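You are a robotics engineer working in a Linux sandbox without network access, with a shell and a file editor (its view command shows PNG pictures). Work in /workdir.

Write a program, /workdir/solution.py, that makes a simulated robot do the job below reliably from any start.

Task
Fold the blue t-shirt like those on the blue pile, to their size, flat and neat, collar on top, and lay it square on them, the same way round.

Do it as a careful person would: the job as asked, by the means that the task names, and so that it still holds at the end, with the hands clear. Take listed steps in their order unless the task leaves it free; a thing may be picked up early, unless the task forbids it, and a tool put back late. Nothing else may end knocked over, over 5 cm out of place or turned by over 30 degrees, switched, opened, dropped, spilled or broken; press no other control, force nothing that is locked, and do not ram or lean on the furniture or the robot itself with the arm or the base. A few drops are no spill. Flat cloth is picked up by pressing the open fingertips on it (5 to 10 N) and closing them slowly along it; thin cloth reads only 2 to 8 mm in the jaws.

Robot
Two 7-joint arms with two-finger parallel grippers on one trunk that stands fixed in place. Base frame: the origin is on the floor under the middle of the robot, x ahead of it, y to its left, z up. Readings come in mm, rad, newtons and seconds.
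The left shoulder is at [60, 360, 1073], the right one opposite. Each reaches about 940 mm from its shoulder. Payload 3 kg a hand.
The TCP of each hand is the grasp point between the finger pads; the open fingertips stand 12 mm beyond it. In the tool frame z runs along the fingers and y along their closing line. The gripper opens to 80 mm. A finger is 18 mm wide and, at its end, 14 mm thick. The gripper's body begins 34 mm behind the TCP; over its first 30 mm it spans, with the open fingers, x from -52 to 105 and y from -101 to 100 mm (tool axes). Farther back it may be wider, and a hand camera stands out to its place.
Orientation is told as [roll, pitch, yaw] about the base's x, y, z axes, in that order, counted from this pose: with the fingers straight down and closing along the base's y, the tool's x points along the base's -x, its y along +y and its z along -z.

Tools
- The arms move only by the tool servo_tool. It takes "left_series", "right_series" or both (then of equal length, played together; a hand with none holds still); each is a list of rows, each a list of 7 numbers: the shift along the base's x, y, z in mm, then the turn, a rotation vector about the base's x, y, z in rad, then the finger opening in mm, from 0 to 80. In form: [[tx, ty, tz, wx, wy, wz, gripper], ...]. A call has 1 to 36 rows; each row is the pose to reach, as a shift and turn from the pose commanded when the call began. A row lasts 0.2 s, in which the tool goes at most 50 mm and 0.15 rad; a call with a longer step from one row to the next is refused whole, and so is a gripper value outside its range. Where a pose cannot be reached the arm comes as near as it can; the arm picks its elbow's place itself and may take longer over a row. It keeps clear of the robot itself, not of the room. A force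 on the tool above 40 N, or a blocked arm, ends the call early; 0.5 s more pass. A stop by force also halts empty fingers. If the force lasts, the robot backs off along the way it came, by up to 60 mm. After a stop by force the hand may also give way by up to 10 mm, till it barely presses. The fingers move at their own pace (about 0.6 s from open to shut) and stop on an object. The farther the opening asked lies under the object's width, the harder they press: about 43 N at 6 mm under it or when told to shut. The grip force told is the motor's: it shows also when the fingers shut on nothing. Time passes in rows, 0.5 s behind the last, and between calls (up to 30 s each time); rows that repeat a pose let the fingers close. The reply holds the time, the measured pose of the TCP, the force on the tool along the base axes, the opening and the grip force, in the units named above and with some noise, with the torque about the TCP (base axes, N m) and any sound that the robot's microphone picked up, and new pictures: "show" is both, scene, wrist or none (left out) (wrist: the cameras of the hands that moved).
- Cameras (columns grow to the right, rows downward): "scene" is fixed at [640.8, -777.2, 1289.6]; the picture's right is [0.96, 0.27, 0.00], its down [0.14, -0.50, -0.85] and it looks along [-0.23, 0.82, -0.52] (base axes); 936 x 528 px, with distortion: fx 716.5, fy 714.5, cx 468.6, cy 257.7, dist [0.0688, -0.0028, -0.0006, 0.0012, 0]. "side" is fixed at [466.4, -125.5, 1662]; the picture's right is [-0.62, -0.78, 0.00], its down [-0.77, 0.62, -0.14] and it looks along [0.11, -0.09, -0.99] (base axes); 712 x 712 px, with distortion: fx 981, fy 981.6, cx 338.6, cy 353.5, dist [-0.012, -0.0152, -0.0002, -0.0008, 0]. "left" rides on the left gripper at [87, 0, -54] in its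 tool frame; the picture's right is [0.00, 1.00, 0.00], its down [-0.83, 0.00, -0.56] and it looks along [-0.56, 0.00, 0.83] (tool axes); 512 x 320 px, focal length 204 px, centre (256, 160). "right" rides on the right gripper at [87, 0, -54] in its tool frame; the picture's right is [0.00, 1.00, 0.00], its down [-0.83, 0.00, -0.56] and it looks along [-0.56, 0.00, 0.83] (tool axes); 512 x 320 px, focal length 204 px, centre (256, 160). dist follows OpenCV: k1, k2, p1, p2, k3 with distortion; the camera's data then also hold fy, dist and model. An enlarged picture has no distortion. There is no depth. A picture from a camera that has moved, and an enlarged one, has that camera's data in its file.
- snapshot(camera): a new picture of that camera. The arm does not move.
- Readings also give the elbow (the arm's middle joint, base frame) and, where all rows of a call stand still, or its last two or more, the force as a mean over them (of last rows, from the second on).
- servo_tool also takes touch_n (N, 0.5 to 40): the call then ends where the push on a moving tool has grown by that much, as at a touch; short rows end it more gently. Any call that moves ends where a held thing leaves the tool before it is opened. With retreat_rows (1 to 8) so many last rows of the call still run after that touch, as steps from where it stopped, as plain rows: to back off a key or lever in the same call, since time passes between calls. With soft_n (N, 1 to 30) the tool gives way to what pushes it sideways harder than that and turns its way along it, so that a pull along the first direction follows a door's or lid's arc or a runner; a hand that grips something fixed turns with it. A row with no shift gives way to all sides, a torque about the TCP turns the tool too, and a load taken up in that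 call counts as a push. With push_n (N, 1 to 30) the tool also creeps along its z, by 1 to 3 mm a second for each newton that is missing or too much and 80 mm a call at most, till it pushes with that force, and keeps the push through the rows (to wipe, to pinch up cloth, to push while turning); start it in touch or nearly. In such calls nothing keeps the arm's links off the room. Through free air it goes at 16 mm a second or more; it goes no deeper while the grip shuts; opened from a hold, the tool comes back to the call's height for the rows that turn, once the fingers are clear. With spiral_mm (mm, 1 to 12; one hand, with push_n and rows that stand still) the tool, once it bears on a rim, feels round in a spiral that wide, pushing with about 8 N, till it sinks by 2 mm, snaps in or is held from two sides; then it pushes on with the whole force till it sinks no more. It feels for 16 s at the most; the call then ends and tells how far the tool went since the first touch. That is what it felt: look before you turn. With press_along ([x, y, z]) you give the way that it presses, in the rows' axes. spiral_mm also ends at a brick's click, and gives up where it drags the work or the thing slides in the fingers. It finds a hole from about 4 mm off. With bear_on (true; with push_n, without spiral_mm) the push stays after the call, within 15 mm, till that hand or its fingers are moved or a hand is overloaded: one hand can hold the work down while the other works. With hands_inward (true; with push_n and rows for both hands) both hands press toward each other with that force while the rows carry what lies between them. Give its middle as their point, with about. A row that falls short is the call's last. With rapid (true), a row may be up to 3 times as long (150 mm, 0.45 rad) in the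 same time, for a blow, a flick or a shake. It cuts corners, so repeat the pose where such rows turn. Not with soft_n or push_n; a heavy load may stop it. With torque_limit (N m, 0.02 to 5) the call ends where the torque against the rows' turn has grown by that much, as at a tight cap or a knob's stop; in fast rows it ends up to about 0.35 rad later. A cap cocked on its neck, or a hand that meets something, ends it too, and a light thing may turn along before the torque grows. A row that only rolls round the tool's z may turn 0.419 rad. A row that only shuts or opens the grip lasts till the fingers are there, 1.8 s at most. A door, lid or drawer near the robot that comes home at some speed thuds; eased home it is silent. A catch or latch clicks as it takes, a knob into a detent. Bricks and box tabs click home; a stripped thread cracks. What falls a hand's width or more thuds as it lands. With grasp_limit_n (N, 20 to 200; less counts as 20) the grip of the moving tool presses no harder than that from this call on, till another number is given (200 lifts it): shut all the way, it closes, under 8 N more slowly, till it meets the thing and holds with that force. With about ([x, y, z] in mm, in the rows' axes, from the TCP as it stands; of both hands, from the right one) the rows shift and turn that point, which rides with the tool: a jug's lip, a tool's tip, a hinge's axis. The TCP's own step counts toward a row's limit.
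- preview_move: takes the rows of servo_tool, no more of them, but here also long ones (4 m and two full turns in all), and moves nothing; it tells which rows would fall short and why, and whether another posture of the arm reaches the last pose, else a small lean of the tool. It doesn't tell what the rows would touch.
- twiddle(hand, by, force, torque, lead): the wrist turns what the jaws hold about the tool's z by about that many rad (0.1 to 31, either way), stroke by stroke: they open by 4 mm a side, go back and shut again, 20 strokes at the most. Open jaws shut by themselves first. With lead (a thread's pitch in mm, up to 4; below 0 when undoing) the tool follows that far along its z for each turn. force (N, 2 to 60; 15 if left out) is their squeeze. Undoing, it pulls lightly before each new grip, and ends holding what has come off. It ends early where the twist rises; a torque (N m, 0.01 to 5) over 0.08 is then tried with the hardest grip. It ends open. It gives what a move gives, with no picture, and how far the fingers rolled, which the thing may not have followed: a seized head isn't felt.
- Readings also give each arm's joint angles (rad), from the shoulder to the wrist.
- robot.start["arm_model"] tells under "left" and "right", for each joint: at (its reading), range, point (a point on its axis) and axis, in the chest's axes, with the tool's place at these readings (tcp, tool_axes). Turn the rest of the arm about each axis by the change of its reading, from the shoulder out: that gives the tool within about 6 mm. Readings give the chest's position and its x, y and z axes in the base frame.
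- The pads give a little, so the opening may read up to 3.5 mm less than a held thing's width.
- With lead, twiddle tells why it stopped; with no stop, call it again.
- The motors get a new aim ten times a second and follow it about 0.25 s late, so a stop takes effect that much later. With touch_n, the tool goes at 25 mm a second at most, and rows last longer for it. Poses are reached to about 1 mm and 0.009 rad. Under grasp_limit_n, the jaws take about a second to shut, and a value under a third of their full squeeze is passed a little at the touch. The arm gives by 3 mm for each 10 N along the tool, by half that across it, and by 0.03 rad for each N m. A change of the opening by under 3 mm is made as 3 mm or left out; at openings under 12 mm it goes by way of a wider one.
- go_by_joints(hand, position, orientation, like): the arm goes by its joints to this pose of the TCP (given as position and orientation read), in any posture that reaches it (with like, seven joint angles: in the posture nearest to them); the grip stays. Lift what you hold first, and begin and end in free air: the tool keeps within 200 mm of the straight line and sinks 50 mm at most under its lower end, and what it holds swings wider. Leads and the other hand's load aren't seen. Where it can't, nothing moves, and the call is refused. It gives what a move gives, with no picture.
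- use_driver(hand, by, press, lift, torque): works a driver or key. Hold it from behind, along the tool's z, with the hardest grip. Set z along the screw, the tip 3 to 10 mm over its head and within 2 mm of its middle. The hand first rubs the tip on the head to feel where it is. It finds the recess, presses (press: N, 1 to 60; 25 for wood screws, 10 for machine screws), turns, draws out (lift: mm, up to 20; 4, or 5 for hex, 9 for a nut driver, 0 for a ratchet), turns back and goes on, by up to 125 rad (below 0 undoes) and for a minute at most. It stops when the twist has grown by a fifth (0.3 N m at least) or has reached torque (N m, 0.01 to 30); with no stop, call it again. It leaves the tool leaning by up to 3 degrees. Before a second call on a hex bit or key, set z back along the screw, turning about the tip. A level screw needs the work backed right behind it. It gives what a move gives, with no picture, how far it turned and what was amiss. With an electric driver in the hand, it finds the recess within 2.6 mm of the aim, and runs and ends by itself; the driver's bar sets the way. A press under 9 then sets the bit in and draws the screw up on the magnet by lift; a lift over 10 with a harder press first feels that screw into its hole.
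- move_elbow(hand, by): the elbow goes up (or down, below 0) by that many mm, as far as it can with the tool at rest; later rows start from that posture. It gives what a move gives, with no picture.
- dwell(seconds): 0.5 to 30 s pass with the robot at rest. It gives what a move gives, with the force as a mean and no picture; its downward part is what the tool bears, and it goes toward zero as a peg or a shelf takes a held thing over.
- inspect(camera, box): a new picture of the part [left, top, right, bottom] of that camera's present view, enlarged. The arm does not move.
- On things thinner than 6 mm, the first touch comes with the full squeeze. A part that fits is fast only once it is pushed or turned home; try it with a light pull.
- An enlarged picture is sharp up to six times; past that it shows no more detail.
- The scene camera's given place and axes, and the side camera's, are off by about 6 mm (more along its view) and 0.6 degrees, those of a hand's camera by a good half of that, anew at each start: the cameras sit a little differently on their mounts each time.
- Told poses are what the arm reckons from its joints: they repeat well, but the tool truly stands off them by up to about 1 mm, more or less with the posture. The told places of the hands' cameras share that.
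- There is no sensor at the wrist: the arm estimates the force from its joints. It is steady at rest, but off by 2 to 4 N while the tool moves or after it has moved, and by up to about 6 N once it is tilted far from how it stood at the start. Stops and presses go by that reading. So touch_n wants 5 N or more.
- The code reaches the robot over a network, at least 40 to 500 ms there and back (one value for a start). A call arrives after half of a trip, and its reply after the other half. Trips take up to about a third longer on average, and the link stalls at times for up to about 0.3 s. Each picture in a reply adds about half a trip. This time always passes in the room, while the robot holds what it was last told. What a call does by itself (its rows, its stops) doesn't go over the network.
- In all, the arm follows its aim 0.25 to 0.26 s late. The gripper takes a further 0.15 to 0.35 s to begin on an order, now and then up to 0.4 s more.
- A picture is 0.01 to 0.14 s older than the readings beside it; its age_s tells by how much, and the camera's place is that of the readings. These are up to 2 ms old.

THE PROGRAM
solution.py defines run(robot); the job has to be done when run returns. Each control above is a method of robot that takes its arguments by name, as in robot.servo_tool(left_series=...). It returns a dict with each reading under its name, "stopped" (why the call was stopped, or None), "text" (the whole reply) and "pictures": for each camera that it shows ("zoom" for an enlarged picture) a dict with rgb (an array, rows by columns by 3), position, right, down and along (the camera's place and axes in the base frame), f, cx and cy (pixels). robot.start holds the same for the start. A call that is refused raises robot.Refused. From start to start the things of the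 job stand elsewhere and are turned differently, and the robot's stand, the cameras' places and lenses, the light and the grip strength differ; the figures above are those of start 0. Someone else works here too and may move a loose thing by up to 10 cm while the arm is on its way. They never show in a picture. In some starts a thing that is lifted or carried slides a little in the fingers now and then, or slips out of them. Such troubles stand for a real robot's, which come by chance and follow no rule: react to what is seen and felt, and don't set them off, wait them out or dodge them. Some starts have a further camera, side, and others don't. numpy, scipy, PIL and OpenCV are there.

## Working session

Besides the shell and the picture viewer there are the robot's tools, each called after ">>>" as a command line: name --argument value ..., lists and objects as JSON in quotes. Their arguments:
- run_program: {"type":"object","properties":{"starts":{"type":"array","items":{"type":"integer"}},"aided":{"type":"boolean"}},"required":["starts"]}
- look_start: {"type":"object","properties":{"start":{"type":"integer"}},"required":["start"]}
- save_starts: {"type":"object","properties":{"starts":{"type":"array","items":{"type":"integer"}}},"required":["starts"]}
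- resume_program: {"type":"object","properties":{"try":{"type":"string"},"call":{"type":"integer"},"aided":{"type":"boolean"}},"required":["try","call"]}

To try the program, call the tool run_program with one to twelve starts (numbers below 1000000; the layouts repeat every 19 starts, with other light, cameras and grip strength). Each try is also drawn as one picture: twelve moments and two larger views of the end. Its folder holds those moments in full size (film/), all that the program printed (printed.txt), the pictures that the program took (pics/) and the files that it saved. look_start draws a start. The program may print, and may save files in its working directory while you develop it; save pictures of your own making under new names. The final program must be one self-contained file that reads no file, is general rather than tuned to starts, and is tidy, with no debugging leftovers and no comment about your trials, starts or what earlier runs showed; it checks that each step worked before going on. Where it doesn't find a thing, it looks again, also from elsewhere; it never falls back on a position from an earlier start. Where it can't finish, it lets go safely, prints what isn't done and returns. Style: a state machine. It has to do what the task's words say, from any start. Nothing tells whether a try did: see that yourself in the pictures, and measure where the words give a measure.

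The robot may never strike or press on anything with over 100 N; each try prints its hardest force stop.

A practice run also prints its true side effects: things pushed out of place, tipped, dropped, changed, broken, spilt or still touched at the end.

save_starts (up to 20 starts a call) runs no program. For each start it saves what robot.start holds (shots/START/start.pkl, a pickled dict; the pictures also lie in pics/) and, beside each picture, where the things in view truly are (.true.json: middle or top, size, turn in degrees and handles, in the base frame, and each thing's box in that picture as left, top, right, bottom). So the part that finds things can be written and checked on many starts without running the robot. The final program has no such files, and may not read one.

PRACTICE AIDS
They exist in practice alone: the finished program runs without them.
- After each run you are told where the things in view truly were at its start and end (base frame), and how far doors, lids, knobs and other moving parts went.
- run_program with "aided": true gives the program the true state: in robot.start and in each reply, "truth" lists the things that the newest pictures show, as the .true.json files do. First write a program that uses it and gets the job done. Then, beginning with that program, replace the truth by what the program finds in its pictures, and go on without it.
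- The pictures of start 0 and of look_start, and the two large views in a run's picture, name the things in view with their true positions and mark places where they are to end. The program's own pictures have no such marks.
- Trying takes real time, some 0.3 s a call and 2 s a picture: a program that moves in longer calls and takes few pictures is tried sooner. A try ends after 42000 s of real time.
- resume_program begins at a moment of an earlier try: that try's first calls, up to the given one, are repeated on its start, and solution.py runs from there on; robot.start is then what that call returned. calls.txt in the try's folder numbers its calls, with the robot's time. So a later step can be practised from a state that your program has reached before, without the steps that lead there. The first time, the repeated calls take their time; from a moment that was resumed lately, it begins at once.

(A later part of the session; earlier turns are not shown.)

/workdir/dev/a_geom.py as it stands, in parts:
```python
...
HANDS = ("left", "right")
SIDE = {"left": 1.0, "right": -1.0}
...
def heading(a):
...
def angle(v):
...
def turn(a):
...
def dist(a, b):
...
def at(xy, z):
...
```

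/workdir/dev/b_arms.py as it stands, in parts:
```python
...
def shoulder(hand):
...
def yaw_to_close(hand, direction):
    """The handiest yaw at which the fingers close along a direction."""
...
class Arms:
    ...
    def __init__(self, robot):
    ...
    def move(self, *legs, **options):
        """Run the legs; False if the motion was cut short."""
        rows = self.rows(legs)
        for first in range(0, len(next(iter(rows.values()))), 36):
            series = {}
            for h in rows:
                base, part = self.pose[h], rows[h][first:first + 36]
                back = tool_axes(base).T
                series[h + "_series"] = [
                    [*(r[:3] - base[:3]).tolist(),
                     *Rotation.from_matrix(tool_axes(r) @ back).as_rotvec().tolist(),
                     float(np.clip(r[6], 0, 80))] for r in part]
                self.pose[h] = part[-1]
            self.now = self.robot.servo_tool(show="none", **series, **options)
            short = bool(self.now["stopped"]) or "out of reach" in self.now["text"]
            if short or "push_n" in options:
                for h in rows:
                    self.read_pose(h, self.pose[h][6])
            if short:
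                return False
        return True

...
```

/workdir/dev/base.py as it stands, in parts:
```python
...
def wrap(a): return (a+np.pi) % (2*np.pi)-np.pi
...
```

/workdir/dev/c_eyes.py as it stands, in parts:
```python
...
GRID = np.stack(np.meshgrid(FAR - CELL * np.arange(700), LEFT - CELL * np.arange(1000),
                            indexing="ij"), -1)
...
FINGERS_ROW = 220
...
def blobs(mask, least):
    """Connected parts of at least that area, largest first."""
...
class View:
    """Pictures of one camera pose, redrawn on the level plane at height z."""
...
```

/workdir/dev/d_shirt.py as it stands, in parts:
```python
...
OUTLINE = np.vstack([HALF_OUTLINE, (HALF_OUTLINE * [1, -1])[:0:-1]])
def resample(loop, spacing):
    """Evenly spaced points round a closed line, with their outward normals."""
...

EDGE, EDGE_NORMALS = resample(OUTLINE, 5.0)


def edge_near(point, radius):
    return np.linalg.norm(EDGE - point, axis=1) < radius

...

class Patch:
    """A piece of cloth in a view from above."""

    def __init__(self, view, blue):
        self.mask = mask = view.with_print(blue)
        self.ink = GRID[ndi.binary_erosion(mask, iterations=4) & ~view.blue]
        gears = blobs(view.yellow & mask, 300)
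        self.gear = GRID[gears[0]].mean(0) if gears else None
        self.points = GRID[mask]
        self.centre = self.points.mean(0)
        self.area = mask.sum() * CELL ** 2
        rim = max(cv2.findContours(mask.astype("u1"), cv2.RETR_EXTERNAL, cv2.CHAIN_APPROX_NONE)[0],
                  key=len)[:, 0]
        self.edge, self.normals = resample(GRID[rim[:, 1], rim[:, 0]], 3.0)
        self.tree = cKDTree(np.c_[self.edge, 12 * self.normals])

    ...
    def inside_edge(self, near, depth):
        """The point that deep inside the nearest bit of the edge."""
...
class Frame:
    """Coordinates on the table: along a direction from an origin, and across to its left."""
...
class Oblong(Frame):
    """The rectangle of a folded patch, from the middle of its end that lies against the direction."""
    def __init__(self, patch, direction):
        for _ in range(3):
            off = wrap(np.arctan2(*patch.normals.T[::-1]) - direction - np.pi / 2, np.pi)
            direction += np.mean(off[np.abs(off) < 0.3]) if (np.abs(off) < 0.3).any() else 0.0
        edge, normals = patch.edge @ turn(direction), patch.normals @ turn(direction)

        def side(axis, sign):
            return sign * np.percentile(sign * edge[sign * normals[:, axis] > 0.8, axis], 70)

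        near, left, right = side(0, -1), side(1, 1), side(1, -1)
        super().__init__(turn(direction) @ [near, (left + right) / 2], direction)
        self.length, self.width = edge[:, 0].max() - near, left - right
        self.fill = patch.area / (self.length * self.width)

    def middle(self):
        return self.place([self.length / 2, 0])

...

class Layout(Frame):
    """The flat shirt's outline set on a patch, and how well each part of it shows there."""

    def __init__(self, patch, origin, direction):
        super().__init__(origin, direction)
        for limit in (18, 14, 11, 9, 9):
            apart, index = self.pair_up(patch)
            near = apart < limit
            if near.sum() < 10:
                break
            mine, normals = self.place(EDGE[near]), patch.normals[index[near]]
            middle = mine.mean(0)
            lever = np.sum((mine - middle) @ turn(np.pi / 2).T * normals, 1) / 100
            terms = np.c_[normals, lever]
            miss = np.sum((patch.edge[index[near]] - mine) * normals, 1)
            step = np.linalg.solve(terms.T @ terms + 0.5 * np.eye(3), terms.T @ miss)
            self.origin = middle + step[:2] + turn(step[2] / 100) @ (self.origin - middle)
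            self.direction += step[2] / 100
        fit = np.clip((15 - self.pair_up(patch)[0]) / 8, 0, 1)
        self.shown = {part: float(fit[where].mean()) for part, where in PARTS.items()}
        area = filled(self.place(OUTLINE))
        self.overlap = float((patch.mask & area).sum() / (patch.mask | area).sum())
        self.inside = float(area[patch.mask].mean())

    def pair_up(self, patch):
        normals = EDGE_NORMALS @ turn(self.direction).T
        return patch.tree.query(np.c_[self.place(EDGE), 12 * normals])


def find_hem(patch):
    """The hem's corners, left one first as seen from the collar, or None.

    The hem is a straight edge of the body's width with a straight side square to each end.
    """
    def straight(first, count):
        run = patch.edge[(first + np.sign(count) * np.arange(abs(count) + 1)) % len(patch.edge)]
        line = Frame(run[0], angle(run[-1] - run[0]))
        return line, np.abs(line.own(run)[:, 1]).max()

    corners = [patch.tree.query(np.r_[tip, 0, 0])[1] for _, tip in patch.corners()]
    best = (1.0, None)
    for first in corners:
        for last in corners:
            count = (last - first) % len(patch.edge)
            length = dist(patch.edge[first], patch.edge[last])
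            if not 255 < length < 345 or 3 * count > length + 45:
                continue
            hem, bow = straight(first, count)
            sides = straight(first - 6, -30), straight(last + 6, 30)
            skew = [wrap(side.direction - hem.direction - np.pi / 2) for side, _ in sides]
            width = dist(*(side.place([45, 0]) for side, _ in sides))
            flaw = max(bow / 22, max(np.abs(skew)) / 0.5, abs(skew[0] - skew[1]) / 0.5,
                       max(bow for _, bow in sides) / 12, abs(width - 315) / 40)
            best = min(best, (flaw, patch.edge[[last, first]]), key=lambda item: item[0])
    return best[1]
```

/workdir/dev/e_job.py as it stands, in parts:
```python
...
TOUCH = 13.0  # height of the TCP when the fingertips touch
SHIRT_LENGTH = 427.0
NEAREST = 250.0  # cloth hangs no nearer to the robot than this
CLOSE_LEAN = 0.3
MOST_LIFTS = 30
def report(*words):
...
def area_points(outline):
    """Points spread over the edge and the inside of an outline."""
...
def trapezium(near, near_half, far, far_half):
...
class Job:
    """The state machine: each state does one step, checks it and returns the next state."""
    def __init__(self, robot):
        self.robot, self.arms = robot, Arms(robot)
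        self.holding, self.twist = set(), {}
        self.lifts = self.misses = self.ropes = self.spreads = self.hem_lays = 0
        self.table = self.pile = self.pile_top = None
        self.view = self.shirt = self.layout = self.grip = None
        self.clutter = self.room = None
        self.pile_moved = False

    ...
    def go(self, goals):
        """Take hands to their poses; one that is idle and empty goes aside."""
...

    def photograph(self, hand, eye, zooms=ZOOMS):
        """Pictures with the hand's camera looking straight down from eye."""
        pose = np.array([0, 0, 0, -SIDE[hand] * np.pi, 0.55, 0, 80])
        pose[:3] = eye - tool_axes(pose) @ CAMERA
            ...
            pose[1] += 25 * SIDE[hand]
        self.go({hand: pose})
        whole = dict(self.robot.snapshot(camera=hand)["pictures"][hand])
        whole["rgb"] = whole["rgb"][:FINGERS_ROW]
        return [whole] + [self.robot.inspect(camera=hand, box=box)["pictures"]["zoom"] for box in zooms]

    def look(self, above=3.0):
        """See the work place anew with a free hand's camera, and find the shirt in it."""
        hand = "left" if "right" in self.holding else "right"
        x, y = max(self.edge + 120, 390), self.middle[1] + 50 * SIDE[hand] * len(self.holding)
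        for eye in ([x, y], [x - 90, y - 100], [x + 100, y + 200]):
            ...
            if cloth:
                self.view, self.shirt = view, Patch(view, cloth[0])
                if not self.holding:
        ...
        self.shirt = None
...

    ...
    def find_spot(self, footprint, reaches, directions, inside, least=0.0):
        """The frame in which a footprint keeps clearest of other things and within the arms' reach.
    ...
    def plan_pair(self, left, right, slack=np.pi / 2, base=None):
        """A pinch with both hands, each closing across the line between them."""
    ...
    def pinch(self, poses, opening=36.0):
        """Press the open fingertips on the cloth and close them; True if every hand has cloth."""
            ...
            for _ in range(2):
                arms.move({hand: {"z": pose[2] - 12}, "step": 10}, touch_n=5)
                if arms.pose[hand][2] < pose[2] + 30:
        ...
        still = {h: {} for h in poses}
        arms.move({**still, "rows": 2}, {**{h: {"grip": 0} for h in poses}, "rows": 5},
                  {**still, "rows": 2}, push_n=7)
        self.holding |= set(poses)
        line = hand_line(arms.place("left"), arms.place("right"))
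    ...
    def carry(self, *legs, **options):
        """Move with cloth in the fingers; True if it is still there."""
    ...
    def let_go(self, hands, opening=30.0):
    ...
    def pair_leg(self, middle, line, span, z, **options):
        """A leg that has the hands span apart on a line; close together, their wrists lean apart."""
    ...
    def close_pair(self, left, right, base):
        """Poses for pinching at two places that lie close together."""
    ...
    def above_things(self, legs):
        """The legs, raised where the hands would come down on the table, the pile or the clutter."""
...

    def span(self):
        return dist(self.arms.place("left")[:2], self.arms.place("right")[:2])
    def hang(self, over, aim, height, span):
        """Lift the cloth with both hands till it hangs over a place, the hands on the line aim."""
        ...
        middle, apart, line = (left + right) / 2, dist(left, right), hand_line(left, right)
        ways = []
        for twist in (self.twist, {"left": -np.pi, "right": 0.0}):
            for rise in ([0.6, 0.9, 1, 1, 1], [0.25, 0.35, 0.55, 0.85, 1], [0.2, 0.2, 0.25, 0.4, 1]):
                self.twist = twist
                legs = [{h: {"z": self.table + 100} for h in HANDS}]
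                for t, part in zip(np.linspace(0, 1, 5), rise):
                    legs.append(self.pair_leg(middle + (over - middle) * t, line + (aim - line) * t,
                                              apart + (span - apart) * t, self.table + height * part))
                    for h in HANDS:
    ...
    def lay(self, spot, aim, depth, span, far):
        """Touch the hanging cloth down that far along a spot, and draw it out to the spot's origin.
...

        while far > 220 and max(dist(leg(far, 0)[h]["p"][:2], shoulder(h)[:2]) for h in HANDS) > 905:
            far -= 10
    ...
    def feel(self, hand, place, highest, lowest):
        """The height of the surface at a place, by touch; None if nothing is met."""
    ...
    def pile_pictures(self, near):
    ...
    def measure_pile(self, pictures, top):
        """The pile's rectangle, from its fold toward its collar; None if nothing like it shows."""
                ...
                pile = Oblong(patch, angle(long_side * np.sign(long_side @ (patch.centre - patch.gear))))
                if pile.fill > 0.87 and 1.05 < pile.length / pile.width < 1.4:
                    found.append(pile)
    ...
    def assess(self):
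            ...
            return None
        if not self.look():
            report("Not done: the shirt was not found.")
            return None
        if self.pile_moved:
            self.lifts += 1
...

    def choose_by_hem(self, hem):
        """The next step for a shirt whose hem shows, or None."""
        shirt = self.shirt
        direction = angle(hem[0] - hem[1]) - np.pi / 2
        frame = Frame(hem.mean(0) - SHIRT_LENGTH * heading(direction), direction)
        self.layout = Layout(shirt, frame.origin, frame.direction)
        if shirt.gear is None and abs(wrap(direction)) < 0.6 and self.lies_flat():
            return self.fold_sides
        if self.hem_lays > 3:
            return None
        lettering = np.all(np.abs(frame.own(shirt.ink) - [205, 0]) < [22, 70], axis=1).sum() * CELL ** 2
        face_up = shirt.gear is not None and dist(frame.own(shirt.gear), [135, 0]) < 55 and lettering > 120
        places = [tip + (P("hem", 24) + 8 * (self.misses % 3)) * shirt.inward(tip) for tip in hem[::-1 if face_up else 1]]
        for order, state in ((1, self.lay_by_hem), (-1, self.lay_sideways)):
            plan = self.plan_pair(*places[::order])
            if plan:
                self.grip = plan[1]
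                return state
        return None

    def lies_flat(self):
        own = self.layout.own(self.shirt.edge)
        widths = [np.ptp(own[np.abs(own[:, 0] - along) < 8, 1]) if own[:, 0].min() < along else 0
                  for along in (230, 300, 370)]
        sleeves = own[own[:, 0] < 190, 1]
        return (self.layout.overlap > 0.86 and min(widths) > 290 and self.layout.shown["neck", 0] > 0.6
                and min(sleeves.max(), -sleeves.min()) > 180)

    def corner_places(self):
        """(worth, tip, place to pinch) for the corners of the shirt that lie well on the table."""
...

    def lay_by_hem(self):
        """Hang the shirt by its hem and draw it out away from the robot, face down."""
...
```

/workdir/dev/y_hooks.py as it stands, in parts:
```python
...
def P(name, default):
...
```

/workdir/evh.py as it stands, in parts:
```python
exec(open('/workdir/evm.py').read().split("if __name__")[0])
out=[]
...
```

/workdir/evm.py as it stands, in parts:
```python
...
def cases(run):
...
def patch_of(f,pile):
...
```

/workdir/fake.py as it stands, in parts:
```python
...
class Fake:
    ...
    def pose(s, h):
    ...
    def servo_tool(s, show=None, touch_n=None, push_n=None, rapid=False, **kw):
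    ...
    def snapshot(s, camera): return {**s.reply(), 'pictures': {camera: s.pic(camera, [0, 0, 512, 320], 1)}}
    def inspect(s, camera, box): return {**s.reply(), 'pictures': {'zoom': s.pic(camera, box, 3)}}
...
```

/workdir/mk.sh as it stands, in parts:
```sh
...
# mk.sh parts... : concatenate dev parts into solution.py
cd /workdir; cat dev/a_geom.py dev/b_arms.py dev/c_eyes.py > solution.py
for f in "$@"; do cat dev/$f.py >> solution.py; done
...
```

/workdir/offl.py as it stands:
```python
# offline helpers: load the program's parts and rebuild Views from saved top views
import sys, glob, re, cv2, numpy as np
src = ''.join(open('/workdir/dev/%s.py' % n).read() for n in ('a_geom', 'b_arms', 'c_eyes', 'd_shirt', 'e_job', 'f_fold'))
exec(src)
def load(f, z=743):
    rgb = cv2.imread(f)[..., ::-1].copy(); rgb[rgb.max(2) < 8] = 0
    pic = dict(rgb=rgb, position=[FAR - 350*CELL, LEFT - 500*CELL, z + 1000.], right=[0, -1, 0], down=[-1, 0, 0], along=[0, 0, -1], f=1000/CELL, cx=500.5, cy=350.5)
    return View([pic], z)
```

View /workdir/v/a.jpg

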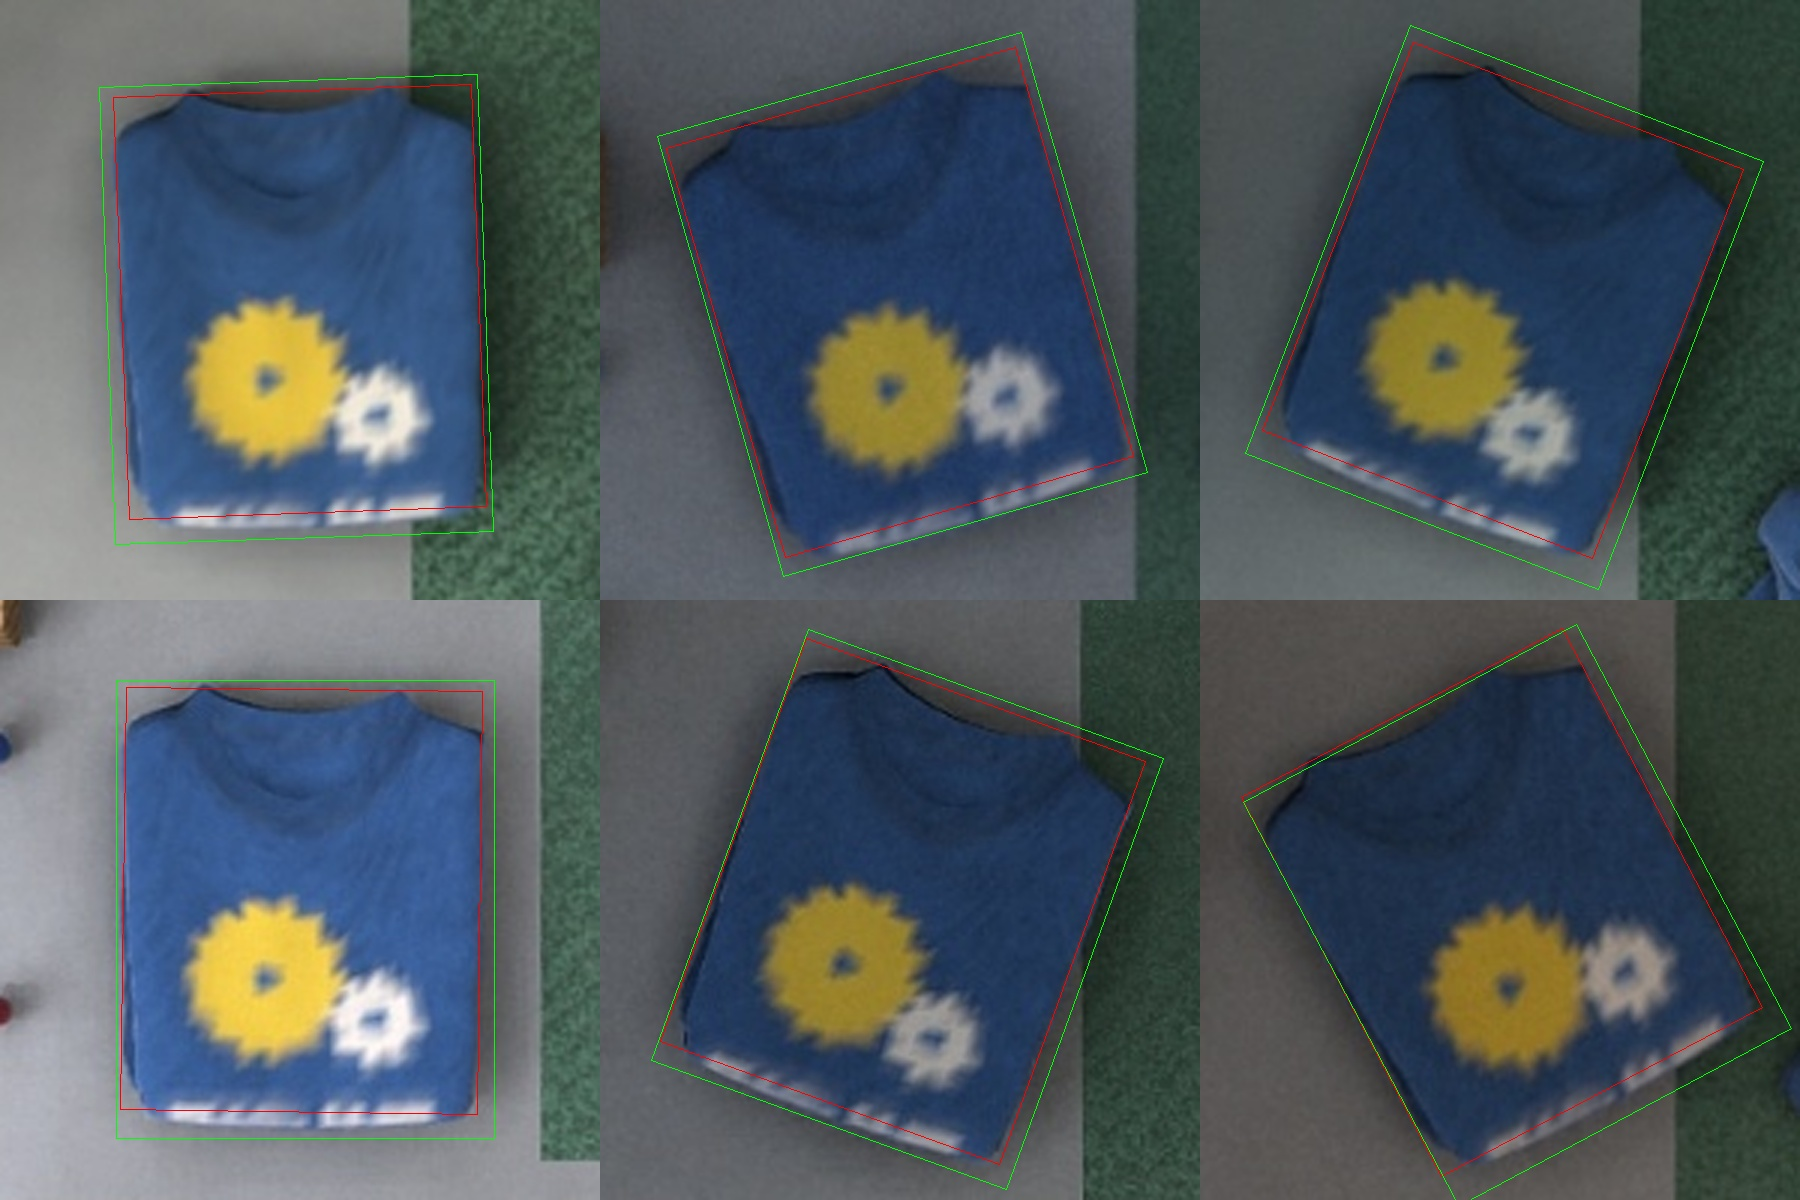

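```bash
cd /workdir; rm -rf dev_020; cp -r dev dev_020; python3 - <<'E'
def sub(p, pairs):
    s=open(p).read()
    for a,b in pairs:
        assert s.count(a)==1, (p, s.count(a), a)
        s=s.replace(a,b)
    open(p,'w').write(s)
def cut(p, a, b, new):
    s=open(p).read(); i=s.index(a); j=s.index(b,i) if b else len(s)
    open(p,'w').write(s[:i]+new+s[j:])
D='dev/d_shirt.py'
cut(D,'EDGE, EDGE_NORMALS = resample','class Patch:','''EDGE, EDGE_NORMALS = resample(OUTLINE, 5.0)
NECK, NECK_NORMALS = EDGE[EDGE[:, 0] < 34], EDGE_NORMALS[EDGE[:, 0] < 34]


''')
sub(D,[("        self.ink = GRID[ndi.binary_erosion(mask, iterations=4) & ~view.blue]\n","")])
cut(D,'        edge, normals = patch.edge @ turn(direction)','    def middle(self)','''        edge, normals = patch.edge @ turn(direction), patch.normals @ turn(direction)
        left, right = (side * np.percentile(side * edge[side * normals[:, 1] > 0.8, 1], 70) for side in (1, -1))
        super().__init__(turn(direction) @ [edge[:, 0].min(), (left + right) / 2], direction)
        self.patch, self.width = patch, left - right
        self.length, self.breadth = np.ptp(edge, axis=0)
        self.fill = patch.area / (self.length * self.width)

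''')
cut(D,'class Layout(Frame):','def find_hem','''def find_neck(patch, frame):
    """(fit from 0 to 1, the point between the collar's tips) for a shirt that lies about in that frame."""
    origins = frame.place(np.mgrid[-30:76:3, -45:46:3].reshape(2, -1).T)
    found = []
    for direction in frame.direction + np.linspace(-0.21, 0.21, 7):
        points = origins[:, None] + NECK @ turn(direction).T
        normals = np.broadcast_to(12 * NECK_NORMALS @ turn(direction).T, points.shape)
        apart = patch.tree.query(np.dstack([points, normals]), distance_upper_bound=14)[0]
        fit = np.clip(1 - apart / 14, 0, 1).mean(1)
        found.append((fit.max(), origins[np.argmax(fit)]))
    return max(found, key=lambda item: item[0])


''')
B='dev/b_arms.py'
cut(B,'            self.now = self.robot.servo_tool(','            if short or "push_n"','''            try:
                self.now = self.robot.servo_tool(show="none", **series, **options)
                short = bool(self.now["stopped"]) or "out of reach" in self.now["text"]
            except self.robot.Refused:
                short = True
''')
J='dev/e_job.py'
sub(J,[("self.view = self.shirt = self.layout = self.grip = None","self.shirt = self.grip = self.axis = self.spot = self.packet = None"),
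("self.spreads = self.hem_lays = 0\n        self.table","self.spreads = self.hem_lays = self.folds = self.placings = 0\n        self.table"),
("SHIRT_LENGTH = 427.0\n","SHIRT_LENGTH = 427.0\nHEM_SPAN = 284.0\n"),
("    def look(self, above=3.0):","    def look(self, above=3.0, ahead=0.0):"),
("x, y = max(self.edge + 120, 390), self.middle","x, y = max(self.edge + 120, 430) + ahead, self.middle"),
("self.view, self.shirt = view, Patch(view, cloth[0])","self.shirt = Patch(view, cloth[0])"),
('{"z": pose[2] - 12}, "step": 10}','{"z": pose[2] - 3}, "step": 10}'),
('''        arms.move({**still, "rows": 2}, {**{h: {"grip": 0} for h in poses}, "rows": 5},
                  {**still, "rows": 2}, push_n=7)
''','''        shut = {h: {"grip": 0} for h in poses}
        if not arms.move({**still, "rows": 4}, {**shut, "rows": 5}, {**still, "rows": 2}, push_n=7):
            arms.move({**shut, "rows": 5})
'''),
("pile.fill > 0.87 and 1.05 < pile.length / pile.width < 1.4","pile.fill > 0.85 and 1.05 < pile.length / pile.width < 1.45"),
('''        if not self.look():
            report("Not done: the shirt was not found.")
            return None
''','''        if not self.look():
            return self.clear_pile
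'''),
])
cut(J,'    def choose_by_hem(self, hem):','    def corner_places(self):','''    def choose_by_hem(self, hem):
        """The next step for a shirt whose hem shows, or None."""
        direction = angle(hem[0] - hem[1]) - np.pi / 2
        frame = Frame(hem.mean(0) - SHIRT_LENGTH * heading(direction), direction)
        if self.shirt.gear is None and abs(wrap(direction)) < 0.7 and self.lies_flat(frame):
            self.folds = 0
            return self.fold_sides
        if self.hem_lays > 3:
            return None
        depth = P("hem", 12) + 7 * (self.misses % 3)
        places = [self.shirt.inside_edge(tip - 16 * side * heading(direction + np.pi / 2) + 8 * heading(direction), 0)
                  - depth * heading(direction) for side, tip in zip((1, -1), hem)]
        plan = self.plan_pair(*places) or self.plan_pair(*places[::-1])
        self.grip = plan and plan[1]
        return plan and self.hang_by_hem

    def lies_flat(self, frame):
        """Find the shirt's axis, from its collar; True if the outline is that of an open shirt."""
        fit, neck = find_neck(self.shirt, frame)
        axis = Frame(neck, angle(frame.place([SHIRT_LENGTH, 0]) - neck))
        own = axis.own(self.shirt.edge)
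        bands = [own[np.abs(own[:, 0] - along) < 20, 1] for along in (120, 250, 340)]
        if fit < 0.55 or own[:, 0].max() < 380 or min(map(len, bands)) < 10:
            return False
        self.axis = Frame(neck, axis.direction + (bands[2].max() + bands[2].min()) / 2 / 340)
        return all(np.ptp(band) > 292 and min(band.max(), -band.min()) > 135 for band in bands)

''')
cut(J,'    def lay_by_hem(self):',None,'''    def hem_leg(self, along, height, **options):
        return self.pair_leg(self.spot.place([along, 0]), self.spot.direction + np.pi / 2, HEM_SPAN,
                             self.table + height, **options)

    def hang_by_hem(self):
        """Hang the shirt by its hem, lay its chest down, and see which face is up."""
        if not self.pinch(self.grip, 34):
            return self.assess
        self.hem_lays += 1
        reaches = [(h, [SHIRT_LENGTH - 17, HEM_SPAN / 2 * SIDE[h]], 885) for h in HANDS]
        spot = self.spot = self.find_spot(area_points(OUTLINE), reaches, np.linspace(-0.4, 0.4, 9),
                                          [[50, 70], [50, -70]], NEAREST + 160)
        leg, first = self.hem_leg, max(-45.0, NEAREST - spot.origin[0])
        if not (self.hang(spot.place([130, 0]), spot.direction + np.pi / 2, 500, HEM_SPAN)
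                and self.carry(leg(first, 500), leg(first, 500, rows=3), leg(first + 10, 420, step=30),
                               leg(35, 385, step=30), leg(245, 185, step=30))):
            return self.recover
        chest = np.linalg.norm(GRID - spot.place([125, 0]), axis=2) < 90
        for hand in HANDS:
            if blobs(View([self.snapshot(hand)], self.table + 8).yellow & chest, 500):
                return self.lay_sideways
        return self.lay_away

    def lay_away(self):
        """Draw the shirt out away from the robot."""
        end = SHIRT_LENGTH - 10
        legs = [self.hem_leg(end - 55, 66, step=30), self.hem_leg(end, 22, step=20)]
        return self.assess if self.carry(*self.above_things(legs)) else self.recover

    def lay_sideways(self):
        """Lay the hem's corners one behind the other, so that the hands can change places."""
        ends = [[0, HEM_SPAN / 2], [0, -HEM_SPAN / 2]]
        reaches = [(h, end, 860) for h in HANDS for end in ends]
        spot = self.find_spot(trapezium(-60, 170, 300, 160), reaches, [0.1 - np.pi / 2], ends)
        aim = spot.direction + np.pi / 2
        laid = (self.carry(self.hem_leg(190, 470)) and self.hang(spot.place([150, 0]), aim, 470, HEM_SPAN)
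                and self.lay(spot, aim, 410, HEM_SPAN, 270))
        return self.assess if laid else self.recover
''')
sub(J,[('''        self.go({hand: pose})
        whole = dict(self.robot.snapshot(camera=hand)["pictures"][hand])
        whole["rgb"] = whole["rgb"][:FINGERS_ROW]
        return [whole] + [self.robot.inspect(camera=hand, box=box)["pictures"]["zoom"] for box in zooms]
''','''        self.go({hand: pose})
        return [self.snapshot(hand)] + [self.robot.inspect(camera=hand, box=box)["pictures"]["zoom"] for box in zooms]
'''),
('''    def photograph(self, hand''','''    def snapshot(self, hand):
        picture = self.robot.snapshot(camera=hand)["pictures"][hand]
        return {**picture, "rgb": picture["rgb"][:FINGERS_ROW]}

    def photograph(self, hand'''),
('''                legs = [{h: {"z": self.table + 100} for h in HANDS}]
''','''                legs = [{h: {"z": max(arms.pose[h][2], self.table + 100)} for h in HANDS}]
'''),
('''apart + (span - apart) * t, self.table + height * part))''','''apart + (span - apart) * t, max(self.table + height * part, low)))'''),
('''        ways = []
''','''        ways, low = [], min(arms.pose[h][2] for h in HANDS)
''')])
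open('dev/f_fold.py','w').write('''
    def fold_over(self, tip, slant):
        """Fold the edge at a point of the axis's frame in to the pile's width, with one hand."""
        across = heading(self.axis.direction + np.pi / 2)
        crease = np.sign(tip[1]) * (self.pile.width / 2 + P("half", 5))
        for nearer in range(0, 90, 15):
            place = self.shirt.inside_edge(self.axis.place(tip - [nearer, 0]), 13 + 8 * (self.misses % 3))
            source = self.axis.own(place)
            target = self.axis.place([source[0] - slant, 2 * crease - source[1]])
            plans = [[self.plan({h: (p, yaw_to_close(h, across))}, 0.8) for p in (place, target)] for h in HANDS]
            plans = [pair for pair in plans if all(pair)]
            if plans:
                break
        else:
            return
        poses = min(plans, key=lambda pair: pair[0][0] + pair[1][0])[0][1]
        hand, = poses
        if self.pinch(poses, 32):
            rise = min(0.75 * abs(source[1] - crease), 70)
            self.carry(*self.above_things([
                {hand: {"p": at(place + (target - place) * (1 - np.cos(t)) / 2,
                                self.table + TOUCH + 12 * t / np.pi + rise * np.sin(t))}, "step": 25}
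                for t in np.linspace(0, np.pi, 9)[1:]]))
        self.let_go(self.holding, 24)

    def fold_sides(self):
        """Fold in what is wider than the pile: first the sides of the body, then the sleeves."""
        own = self.axis.own(self.shirt.edge)
        for along, slant in ((P("along", 345), P("cone", 5)), (120, 0)):
            aside = np.clip(0.3 * np.abs(own[:, 0] - along), 0, None) + 200 * (np.abs(own[:, 0] - along) > 45)
            tips = [own[np.argmax(side * own[:, 1] - aside)] for side in (1, -1)]
            tips = [tip for tip in tips if abs(tip[1]) > self.pile.width / 2 + 35]
            if tips:
                self.folds += 1
                for tip in tips:
                    self.fold_over(tip, slant)
                return self.fold_sides if self.folds < 5 and self.look(above=6) else self.begin_anew
        return self.fold_in_half

    def begin_anew(self):
        """A fold has gone wrong: open the shirt again."""
        self.let_go(self.holding)
        self.lifts += 1
        self.hem_lays = self.spreads = 0
        return self.assess

    def end_places(self, oblong, inset, depth):
        """Two places at the near end of a folded shirt, inside its sides and that deep inside its edge."""
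        own, half = oblong.own(oblong.patch.edge), oblong.width / 2 - inset
        return [oblong.place([own[np.abs(own[:, 1] - across) < 5, 0].min() + depth, across])
                for across in (half, -half)]

    def as_wide_as_pile(self, oblong):
        return self.pile.width - 15 < oblong.width and oblong.breadth < self.pile.width + P("broad", 34)

    def fold_in_half(self):
        """Draw the strip toward the robot and lay its collar end over its hem."""
        strip = Oblong(self.shirt, self.axis.direction)
        if not (self.as_wide_as_pile(strip) and 375 < strip.length < 450 and self.shirt.gear is None):
            return self.begin_anew
        places = self.end_places(strip, 18, 14 + 8 * (self.misses % 3))
        if not self.pinch(self.close_pair(*places, self.table), 32):
            self.let_go(self.holding)
            return self.fold_in_half if self.misses < 3 and self.look(above=6) else self.begin_anew
        held, span = strip.own(places)[:, 0].mean(), dist(*places)
        crease = self.pile.length + P("crease", 26)
        upper = crease - held

        def leg(along, height, **options):
            return self.pair_leg(strip.place([along, 0]), strip.direction + np.pi / 2, span + 2, self.table + height,
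                                 step=25, **options)

        back = 0
        while back < 170 and self.farthest(leg(crease + upper - back, 0)) > 820:
            back += 10
        crease -= back
        legs = [leg(held - back + 8, 55)]
        legs += [leg(crease - upper * 0.9 * np.cos(t), 25 + 0.8 * upper * np.sin(t)) for t in np.linspace(0.6, 2.6, 6)]
        if not self.carry(*self.above_things([*legs, leg(crease + upper - 15, 38)])):
            return self.recover
        self.let_go(HANDS, 24)
        self.axis, self.placings = strip, 0
        return self.put_on_pile

    def shift_packet(self, places, base, direction, target, level):
        """Take the packet by the corners of its fold, and draw it out so that they come to a target's origin."""
        if not self.pinch(self.close_pair(*places, base), 60):
            return False
        source, span = Frame(np.mean(places, 0), direction), dist(*places) + 4
        length = self.packet.length - 22

        def leg(frame, along, z, **options):
            return self.pair_leg(frame.place([along, 0]), frame.direction + np.pi / 2, span, z, **options)

        top = self.pile_top + length + 50
        far = length + 15
        while far > 120 and self.farthest(leg(target, far, 0)) > 905:
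            far -= 5
        laid = self.carry(leg(source, 20, base + 90, step=25), leg(source, 110, base + 200, step=30),
                          leg(source, 130, top, step=30), leg(target, far, top, step=35), leg(target, far, top, rows=4),
                          leg(target, far - 5, level + length + 10, step=20),
                          leg(target, far - 45, level + length - 20, step=25),
                          leg(target, 25, level + 55, step=25), leg(target, 0, level + 26, step=15))
        self.grip = [self.arms.place(h)[:2] for h in HANDS]
        if laid:
            self.let_go(HANDS, 44)
        return laid

    def put_on_pile(self):
        """Measure the pile and the packet, and lay the one square on the other."""
        pile = self.measure_pile(self.pile_pictures(self.pile.middle()), self.pile_top)
        if not pile:
            return self.find_pile
        self.pile = pile
        if not self.look(above=15, ahead=120):
            return self.begin_anew
        packet = self.packet = Oblong(self.shirt, self.axis.direction)
        if not (self.as_wide_as_pile(packet) and -22 < packet.length - pile.length < 40 and self.shirt.gear is not None):
            return self.begin_anew
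        self.placings += 1
        target = Frame(pile.place([(pile.length - packet.length) / 2 + 19, 0]), pile.direction)
        if self.shift_packet(self.end_places(packet, 22, P("deep", 22)), self.table, packet.direction, target, self.pile_top):
            return self.check
        if 0 < self.misses < 3:
            self.let_go(self.holding, 44)
            return self.put_on_pile
        return self.recover

    def check(self):
        """See that nothing sticks out from the pile, and that the print lies where the pile's does."""
        pile = self.pile
        whole = self.measure_pile(self.pile_pictures(pile.middle()), self.pile_top + 20)
        if whole:
            beyond = np.abs(pile.own(whole.patch.edge) - [pile.length / 2, 0]).max(0) - [pile.length / 2, pile.width / 2]
            if beyond.max() < P("beyond", 25) and dist(whole.patch.gear, pile.patch.gear) < 25:
                report("Done: the shirt lies folded on the pile.")
                return None
        if self.lifts > MOST_LIFTS:
            report("Not done: the folded shirt does not lie square on the pile.")
            return None
        return self.take_back

    def take_back(self):
        """Bring the packet back to the mat, to lay it again."""
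        target = Frame(self.packet.place([0, 0]), self.packet.direction)
        if not self.shift_packet(self.grip, self.pile_top, self.pile.direction, target, self.table):
            return self.recover
        return self.put_on_pile if self.placings < 3 else self.begin_anew

    def clear_pile(self):
        """The shirt is not on the mat: if it has come to lie on the pile, take it off."""
        top = self.feel("left", self.pile.middle(), self.pile_top + 90, self.pile_top - 10)
        plan = top and top > self.pile_top + 4 and self.plan({"left": (self.pile.middle(), 0.0)}, base=top)
        if not plan:
            report("Not done: the shirt was not found.")
            return None
        self.pinch(plan[1], 50)
        return self.recover


def run(robot):
    job = Job(robot)
    state = job.survey
    while state:
        state = state()
    job.let_go(job.holding)
    job.go({})
''')
sub(J,[('''    def span(self):''','''    @staticmethod
    def farthest(leg):
        return max(dist(leg[h]["p"][:2], shoulder(h)[:2]) for h in HANDS)

    def span(self):'''),
('max(dist(leg(far, 0)[h]["p"][:2], shoulder(h)[:2]) for h in HANDS) > 905','self.farthest(leg(far, 0)) > 905')])
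E
cat fake.py; cat evm.py | head -30; cat synth.py
```

```text
# kinematic stand-in: python3 fake.py RUNDIR view numbers...   (views are shown in turn after each pinch)
import sys, glob, os, pickle, cv2, numpy as np
from scipy.spatial.transform import Rotation as R
D = os.path.abspath(sys.argv[1]); seq = [int(a) for a in sys.argv[2:]]
os.makedirs('/tmp/fk', exist_ok=True); os.chdir('/tmp/fk'); os.system('rm -f /tmp/fk/*')
G = {}; exec(open('/workdir/solution.py').read(), G)
DOWN = np.diag([-1., 1, -1])
class Fake:
    class Refused(Exception): pass
    def __init__(s):
        s.p = {'left': np.array([478., 82, 1003]), 'right': np.array([375., -393, 1009])}; s.R = {h: np.eye(3) for h in s.p}; s.g = {h: 80. for h in s.p}
        s.t = 0; s.k = 0; s.mingap = 999; s.start = s.reply()
    def pose(s, h):
        ax = s.R[h] @ DOWN; lean = G['unit'](ax[:2, 2]) * np.arccos(np.clip(-ax[2, 2], -1, 1))
        sp = R.from_rotvec([lean[1], -lean[0], 0]).as_matrix().T @ ax @ DOWN
        return np.array([*s.p[h], G['angle'](sp[:2, 0]), *lean, 0])
    def reply(s, stopped=None):
        r = dict(time_s=s.t, stopped=stopped, text='', pictures={})
        for h in s.p:
            r[h+'_position'] = s.p[h].tolist(); r[h+'_orientation'] = R.from_matrix(s.R[h]).as_euler('xyz').tolist(); r[h+'_grip_width'] = max(s.g[h], 3.)
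            r[h+'_elbow'] = G['balls'](h, s.pose(h))[-1, :3]; r[h+'_joint angles'] = [0]*7; r[h+'_contact_force'] = [0, 0, 0]
        return r
    def servo_tool(s, show=None, touch_n=None, push_n=None, rapid=False, **kw):
        ser = {h: np.array(kw[h+'_series']) for h in s.p if h+'_series' in kw}; p0 = dict(s.p); R0 = dict(s.R); m = 3 if rapid else 1
        if push_n: s.k = min(s.k+1, len(seq)-1)
        for h, a in ser.items():
            assert len(a) <= 36
            st = np.linalg.norm(np.diff(np.vstack([[0]*3, a[:, :3]]), axis=0), axis=1).max(); assert st <= 50*m, ('step', st)
            rs = R.from_rotvec(np.vstack([[0]*3, a[:, 3:6]])); assert (rs[1:]*rs[:-1].inv()).magnitude().max() <= .15*m, 'turn'
        for k in range(len(next(iter(ser.values())))):
            s.t += .2
            for h, a in ser.items():
                s.p[h] = p0[h] + a[k, :3]; s.R[h] = R.from_rotvec(a[k, 3:6]).as_matrix() @ R0[h]; s.g[h] = a[k, 6]
                st = G['stretch'](h, s.pose(h))
                if not 255 < st < 712: G['LOG']('   ?? reach', h, s.p[h].round(), round(st))
            gp = G['gap'](*(G['balls'](h, s.pose(h)) for h in s.p))
            if gp < 10: G['LOG']('   ?? gap', round(gp), s.p['left'].round(), s.p['right'].round())
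            if touch_n:
                for h in ser:
                    fl = 753 + (9 if G['CUR']['state'] in ('find_pile', 'check', 'lay_again') else 0)
                    if s.p[h][2] < fl: s.p[h][2] = fl; return s.reply('touch')
                if len(ser) == 2 and np.linalg.norm(s.p['left']-s.p['right']) > float(os.environ.get('SPAN', 500)): return s.reply('touch')
        s.t += .7
        return s.reply()
    def pic(s, cam, box, zoom):
        ax = s.R[cam] @ DOWN; pos = s.p[cam] + ax @ [87, 0, -54]; rt = ax @ [0, 1, 0]; dn = ax @ [-.83, 0, -.56]; al = ax @ [-.56, 0, .83]
        dn /= np.linalg.norm(dn); al /= np.linalg.norm(al)
        f = 204*zoom; cx = (256-box[0])*zoom; cy = (160-box[1])*zoom
        u, v = np.meshgrid(np.arange((box[2]-box[0])*zoom)+.5, np.arange((box[3]-box[1])*zoom)+.5)
        ray = al + ((u-cx)/f)[..., None]*rt + ((v-cy)/f)[..., None]*dn; P = pos + ray*((743-pos[2])/np.minimum(ray[..., 2:], -1e-3))
        im = cv2.imread(glob.glob(D+'/top_%02d_*' % seq[s.k])[0])[..., ::-1].copy(); im[im.max(2) < 8] = 120
        return dict(rgb=cv2.remap(im, ((600-P[..., 1])/1.5).astype('f4'), ((1150-P[..., 0])/1.5).astype('f4'), 1, borderValue=(120,)*3), position=pos, right=rt, down=dn, along=al, f=f, cx=cx, cy=cy)
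    def snapshot(s, camera): return {**s.reply(), 'pictures': {camera: s.pic(camera, [0, 0, 512, 320], 1)}}
    def inspect(s, camera, box): return {**s.reply(), 'pictures': {'zoom': s.pic(camera, box, 3)}}
    def move_elbow(s, **k): return s.reply()
G['MOST_LIFTS'] = len(seq)+1; J = G['Job']; fs = J.find_spot; spots = []
def spy(s, fp, *a):
    f = fs(s, fp, *a); spots.append((G['CUR']['state'], f.place(fp))); return f
J.find_spot = spy
G['run'](Fake()); print(open('log.txt').read())
out = []
for name, pts in spots:
    im = cv2.imread(glob.glob(D+'/top_03_*')[0])
    for r, c in zip(*G['cell'](pts)): cv2.circle(im, (int(c), int(r)), 4, (0, 0, 255), -1)
    cv2.putText(im, name, (150, 150), 0, 1.2, (255, 255, 255), 2); out.append(cv2.resize(im[100:660, 100:900], (330, 231), interpolation=cv2.INTER_AREA))
pickle.dump(out, open('/tmp/spots_%s.pkl' % os.path.basename(D), 'wb'))
exec(open('/workdir/offl.py').read())
import ast
def cases(run):
    for d in sorted(glob.glob('runs/%s_*' % run)):
        pile=None
        for l in open(d+'/log.txt'):
            m=re.match(r"   pile \((\[.*?\]), '(.*?)', (\[.*?\])",l)
            if m: pile=(np.array(eval(m[1])),np.radians(float(m[2])+90),eval(m[3]))
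            m=re.match(r'   look (\d+) area (\d+) gear .*?\((\[\[.*\]\]), ([\d.]+)',l)
            if m and int(m[2])>60:
                yield glob.glob(d+'/top_%02d_*'%int(m[1]))[0], np.array(eval(m[3]),float), float(m[4]), pile
def patch_of(f,pile):
    v=load(f); F=Frame(pile[0],pile[1]); w,l=pile[2]
    P=filled(F.place([[-l/2,-w/2],[l/2,-w/2],[l/2,w/2],[-l/2,w/2]]))
    return v,Patch(v,blobs(v.blue&~grown(P,22),4000)[0])
if __name__=='__main__':
  for f,t,op,pile in cases(sys.argv[1]):
    v,p=patch_of(f,pile); Ls=find_layouts(p); L=Ls[0]
    err=[dist(x.place([16,0]),t[4,:2]) for x in Ls]
    k=next((i for i,e in enumerate(err) if e<22),None)
    def s(L): return '%.1f iou%.2f in%.2f '%(L.score,L.overlap,L.inside)+' '.join('%.1f'%v for v in L.shown.values())
    print(f.split('start')[1][:9],'%3d'%(p.area/1000),'OK ' if k==0 else 'BAD',s(L),'' if not k else '| true#%d '%k+s(Ls[k]))
exec(open('/workdir/offl.py').read())
import os,shutil
src,x,y,d=sys.argv[1],*map(float,sys.argv[2:5]); os.makedirs('/tmp/syn',exist_ok=True); os.system('rm -f /tmp/syn/*')
f=glob.glob(src+'/top_03*')[0]; im=cv2.imread(f); v=load(f); shutil.copy(f,'/tmp/syn/top_03_a.jpg'); shutil.copy(src+'/log.txt','/tmp/syn')
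bl=blobs(v.blue,4000); b=min(bl[:2],key=lambda m:GRID[m][:,1].mean()); col=np.median(im[b],0); im[grown(b,25)]=np.median(im[v.green],0)
F=Frame([x,y],d)
for k,o in ((4,OUTLINE),(5,[[10,-92],[0,-52],[16,0],[0,52],[10,92],[427,92],[427,-92]]),(6,[[215,-92],[215,92],[435,92],[435,-92]])):
    a=im.copy(); o=np.array(o,float)-([60,0] if k==6 else 0); a[filled(F.place(o))]=col; cv2.imwrite('/tmp/syn/top_%02d_a.jpg'%k,a)
```

```bash
cd /workdir; cat > /tmp/t.py <<'E'
exec(open('/workdir/evm.py').read().split("if __name__")[0])
import time
class J(Job):
    def __init__(s): pass
for run in ('016','019','020'):
  for f,t,op,pile in cases(run):
    v,p=patch_of(f,pile); hem=find_hem(p)
    if hem is None: continue
    d=angle(hem[0]-hem[1])-np.pi/2; fr=Frame(hem.mean(0)-427*heading(d),d); j=J(); j.shirt=p; j.axis=None
    t0=time.time(); ok=j.lies_flat(fr); dt=time.time()-t0; fit,neck=find_neck(p,fr)
    s=''
    if j.axis:
        own=j.axis.own(p.edge); s='neck err %s len %d '%(j.axis.own(t[4,:2]).round()-[16,0],own[:,0].max())+str([(round(b.min()),round(b.max())) for b in [own[np.abs(own[:,0]-a)<20,1] for a in (120,250,340)]])
    print(f.split('start')[1][:15].ljust(15),op,'gear' if p.gear is not None else '    ','FLAT' if ok else '    ','%.2f'%fit,s,'%.1fs'%dt)
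E
python3 /tmp/t.py
```

```text
38/top_09_sprea 0.66           0.05  0.0s
38/top_10_lay_b 0.92      FLAT 0.81 neck err [2. 1.] len 433 [(-205, 247), (-159, 151), (-159, 159)] 0.1s
39/top_11_sprea 0.7           0.30  0.1s
40/top_10_sprea 0.7           0.09  0.0s
40/top_11_lay_b 0.93 gear FLAT 0.79 neck err [0. 2.] len 431 [(-241, 230), (-158, 159), (-160, 160)] 0.1s
40/top_12_lay_s 0.68           0.16  0.0s
40/top_13_lay_b 0.9      FLAT 0.83 neck err [ 0. -2.] len 418 [(-220, 238), (-163, 161), (-160, 159)] 0.1s
40/top_14_lay_b 0.9      FLAT 0.79 neck err [ 1. -1.] len 415 [(-217, 231), (-162, 161), (-161, 160)] 0.1s
41/top_08_sprea 0.71           0.07  0.0s
41/top_09_lay_b 0.9      FLAT 0.82 neck err [2. 3.] len 440 [(-216, 200), (-163, 163), (-163, 163)] 0.1s
43/top_07_sprea 0.65           0.06  0.0s
43/top_08_lay_b 0.92      FLAT 0.83 neck err [0. 6.] len 438 [(-194, 203), (-159, 164), (-160, 160)] 0.1s
43/top_09_lay_b 0.88      FLAT 0.80 neck err [0. 3.] len 434 [(-199, 190), (-161, 164), (-161, 161)] 0.1s
43/top_15_sprea 0.69           0.04  0.0s
43/top_16_lay_b 0.9 gear FLAT 0.77 neck err [2. 9.] len 430 [(-199, 206), (-160, 165), (-162, 161)] 0.1s
44/top_06_sprea 0.71           0.08  0.1s
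44/top_07_lay_b 0.93      FLAT 0.84 neck err [-2. -1.] len 452 [(-205, 215), (-162, 163), (-162, 162)] 0.1s
44/top_14_sprea 0.9 gear FLAT 0.70 neck err [ 1. -4.] len 418 [(-195, 245), (-162, 154), (-159, 159)] 0.1s
44/top_15_lay_b 0.88      FLAT 0.78 neck err [-5.  0.] len 417 [(-245, 201), (-160, 160), (-159, 159)] 0.1s
47/top_06_sprea 0.7           0.08  0.0s
47/top_07_lay_b 0.91      FLAT 0.83 neck err [-1. -2.] len 426 [(-189, 212), (-163, 159), (-160, 160)] 0.1s
47/top_08_lay_b 0.89      FLAT 0.81 neck err [-1. -0.] len 417 [(-194, 196), (-165, 161), (-160, 160)] 0.1s
47/top_09_lay_b 0.87      FLAT 0.81 neck err [ 1. -2.] len 415 [(-198, 195), (-167, 161), (-159, 159)] 0.1s
47/top_10_lay_b 0.86      FLAT 0.82 neck err [1. 2.] len 408 [(-197, 197), (-164, 162), (-161, 161)] 0.1s
47/top_16_sprea 0.73           0.50  0.1s
48/top_08_sprea 0.71           0.09  0.0s
48/top_09_lay_b 0.93 gear FLAT 0.84 neck err [-6. -0.] len 442 [(-204, 201), (-163, 160), (-162, 162)] 0.1s
48/top_12_sprea 0.71           0.10  0.0s
48/top_13_lay_b 0.87      FLAT 0.81 neck err [-3. -3.] len 418 [(-199, 200), (-163, 163), (-162, 162)] 0.1s
50/top_07_sprea 0.69           0.11  0.0s
50/top_08_lay_b 0.87      FLAT 0.80 neck err [3. 6.] len 430 [(-203, 184), (-161, 157), (-159, 159)] 0.1s
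50/top_12_sprea 0.72           0.12  0.1s
50/top_13_lay_b 0.9      FLAT 0.81 neck err [4. 2.] len 436 [(-247, 191), (-161, 153), (-159, 159)] 0.1s
52/top_07_sprea 0.72           0.10  0.1s
52/top_08_lay_b 0.91      FLAT 0.84 neck err [-1.  2.] len 444 [(-201, 196), (-163, 161), (-162, 162)] 0.1s
52/top_14_sprea 0.71           0.06  0.1s
52/top_15_lay_b 0.89 gear FLAT 0.83 neck err [-1. -1.] len 422 [(-210, 201), (-161, 163), (-161, 161)] 0.1s
54/top_07_sprea 0.65           0.04  0.0s
54/top_08_lay_b 0.91      FLAT 0.80 neck err [-4. -3.] len 438 [(-199, 195), (-161, 160), (-162, 162)] 0.1s
54/top_15_lay_b 0.92 gear FLAT 0.81 neck err [-4. -3.] len 449 [(-198, 211), (-160, 162), (-161, 161)] 0.1s
56/top_10_sprea 0.71           0.45  0.1s
56/top_11_lay_b 0.85 gear FLAT 0.67 neck err [-7. -9.] len 432 [(-214, 192), (-152, 155), (-152, 153)] 0.1s
56/top_12_lay_s 0.65           0.09  0.0s
56/top_13_lay_b 0.86      FLAT 0.62 neck err [-10.   6.] len 436 [(-178, 179), (-159, 155), (-159, 159)] 0.1s
56/top_14_lay_b 0.88      FLAT 0.72 neck err [-9.  4.] len 435 [(-180, 196), (-161, 157), (-160, 160)] 0.1s
44/top_03_      0.93      FLAT 0.84 neck err [-2. -3.] len 452 [(-206, 212), (-163, 162), (-162, 162)] 0.1s
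44/top_04_lay_b 0.94      FLAT 0.85 neck err [-2.  2.] len 441 [(-205, 210), (-163, 163), (-162, 162)] 0.1s
52/top_03_      0.91      FLAT 0.82 neck err [-3. -1.] len 440 [(-202, 194), (-164, 160), (-162, 162)] 0.1s
52/top_04_lay_b 0.91      FLAT 0.84 neck err [-4.  1.] len 438 [(-204, 197), (-163, 162), (-162, 162)] 0.1s
```

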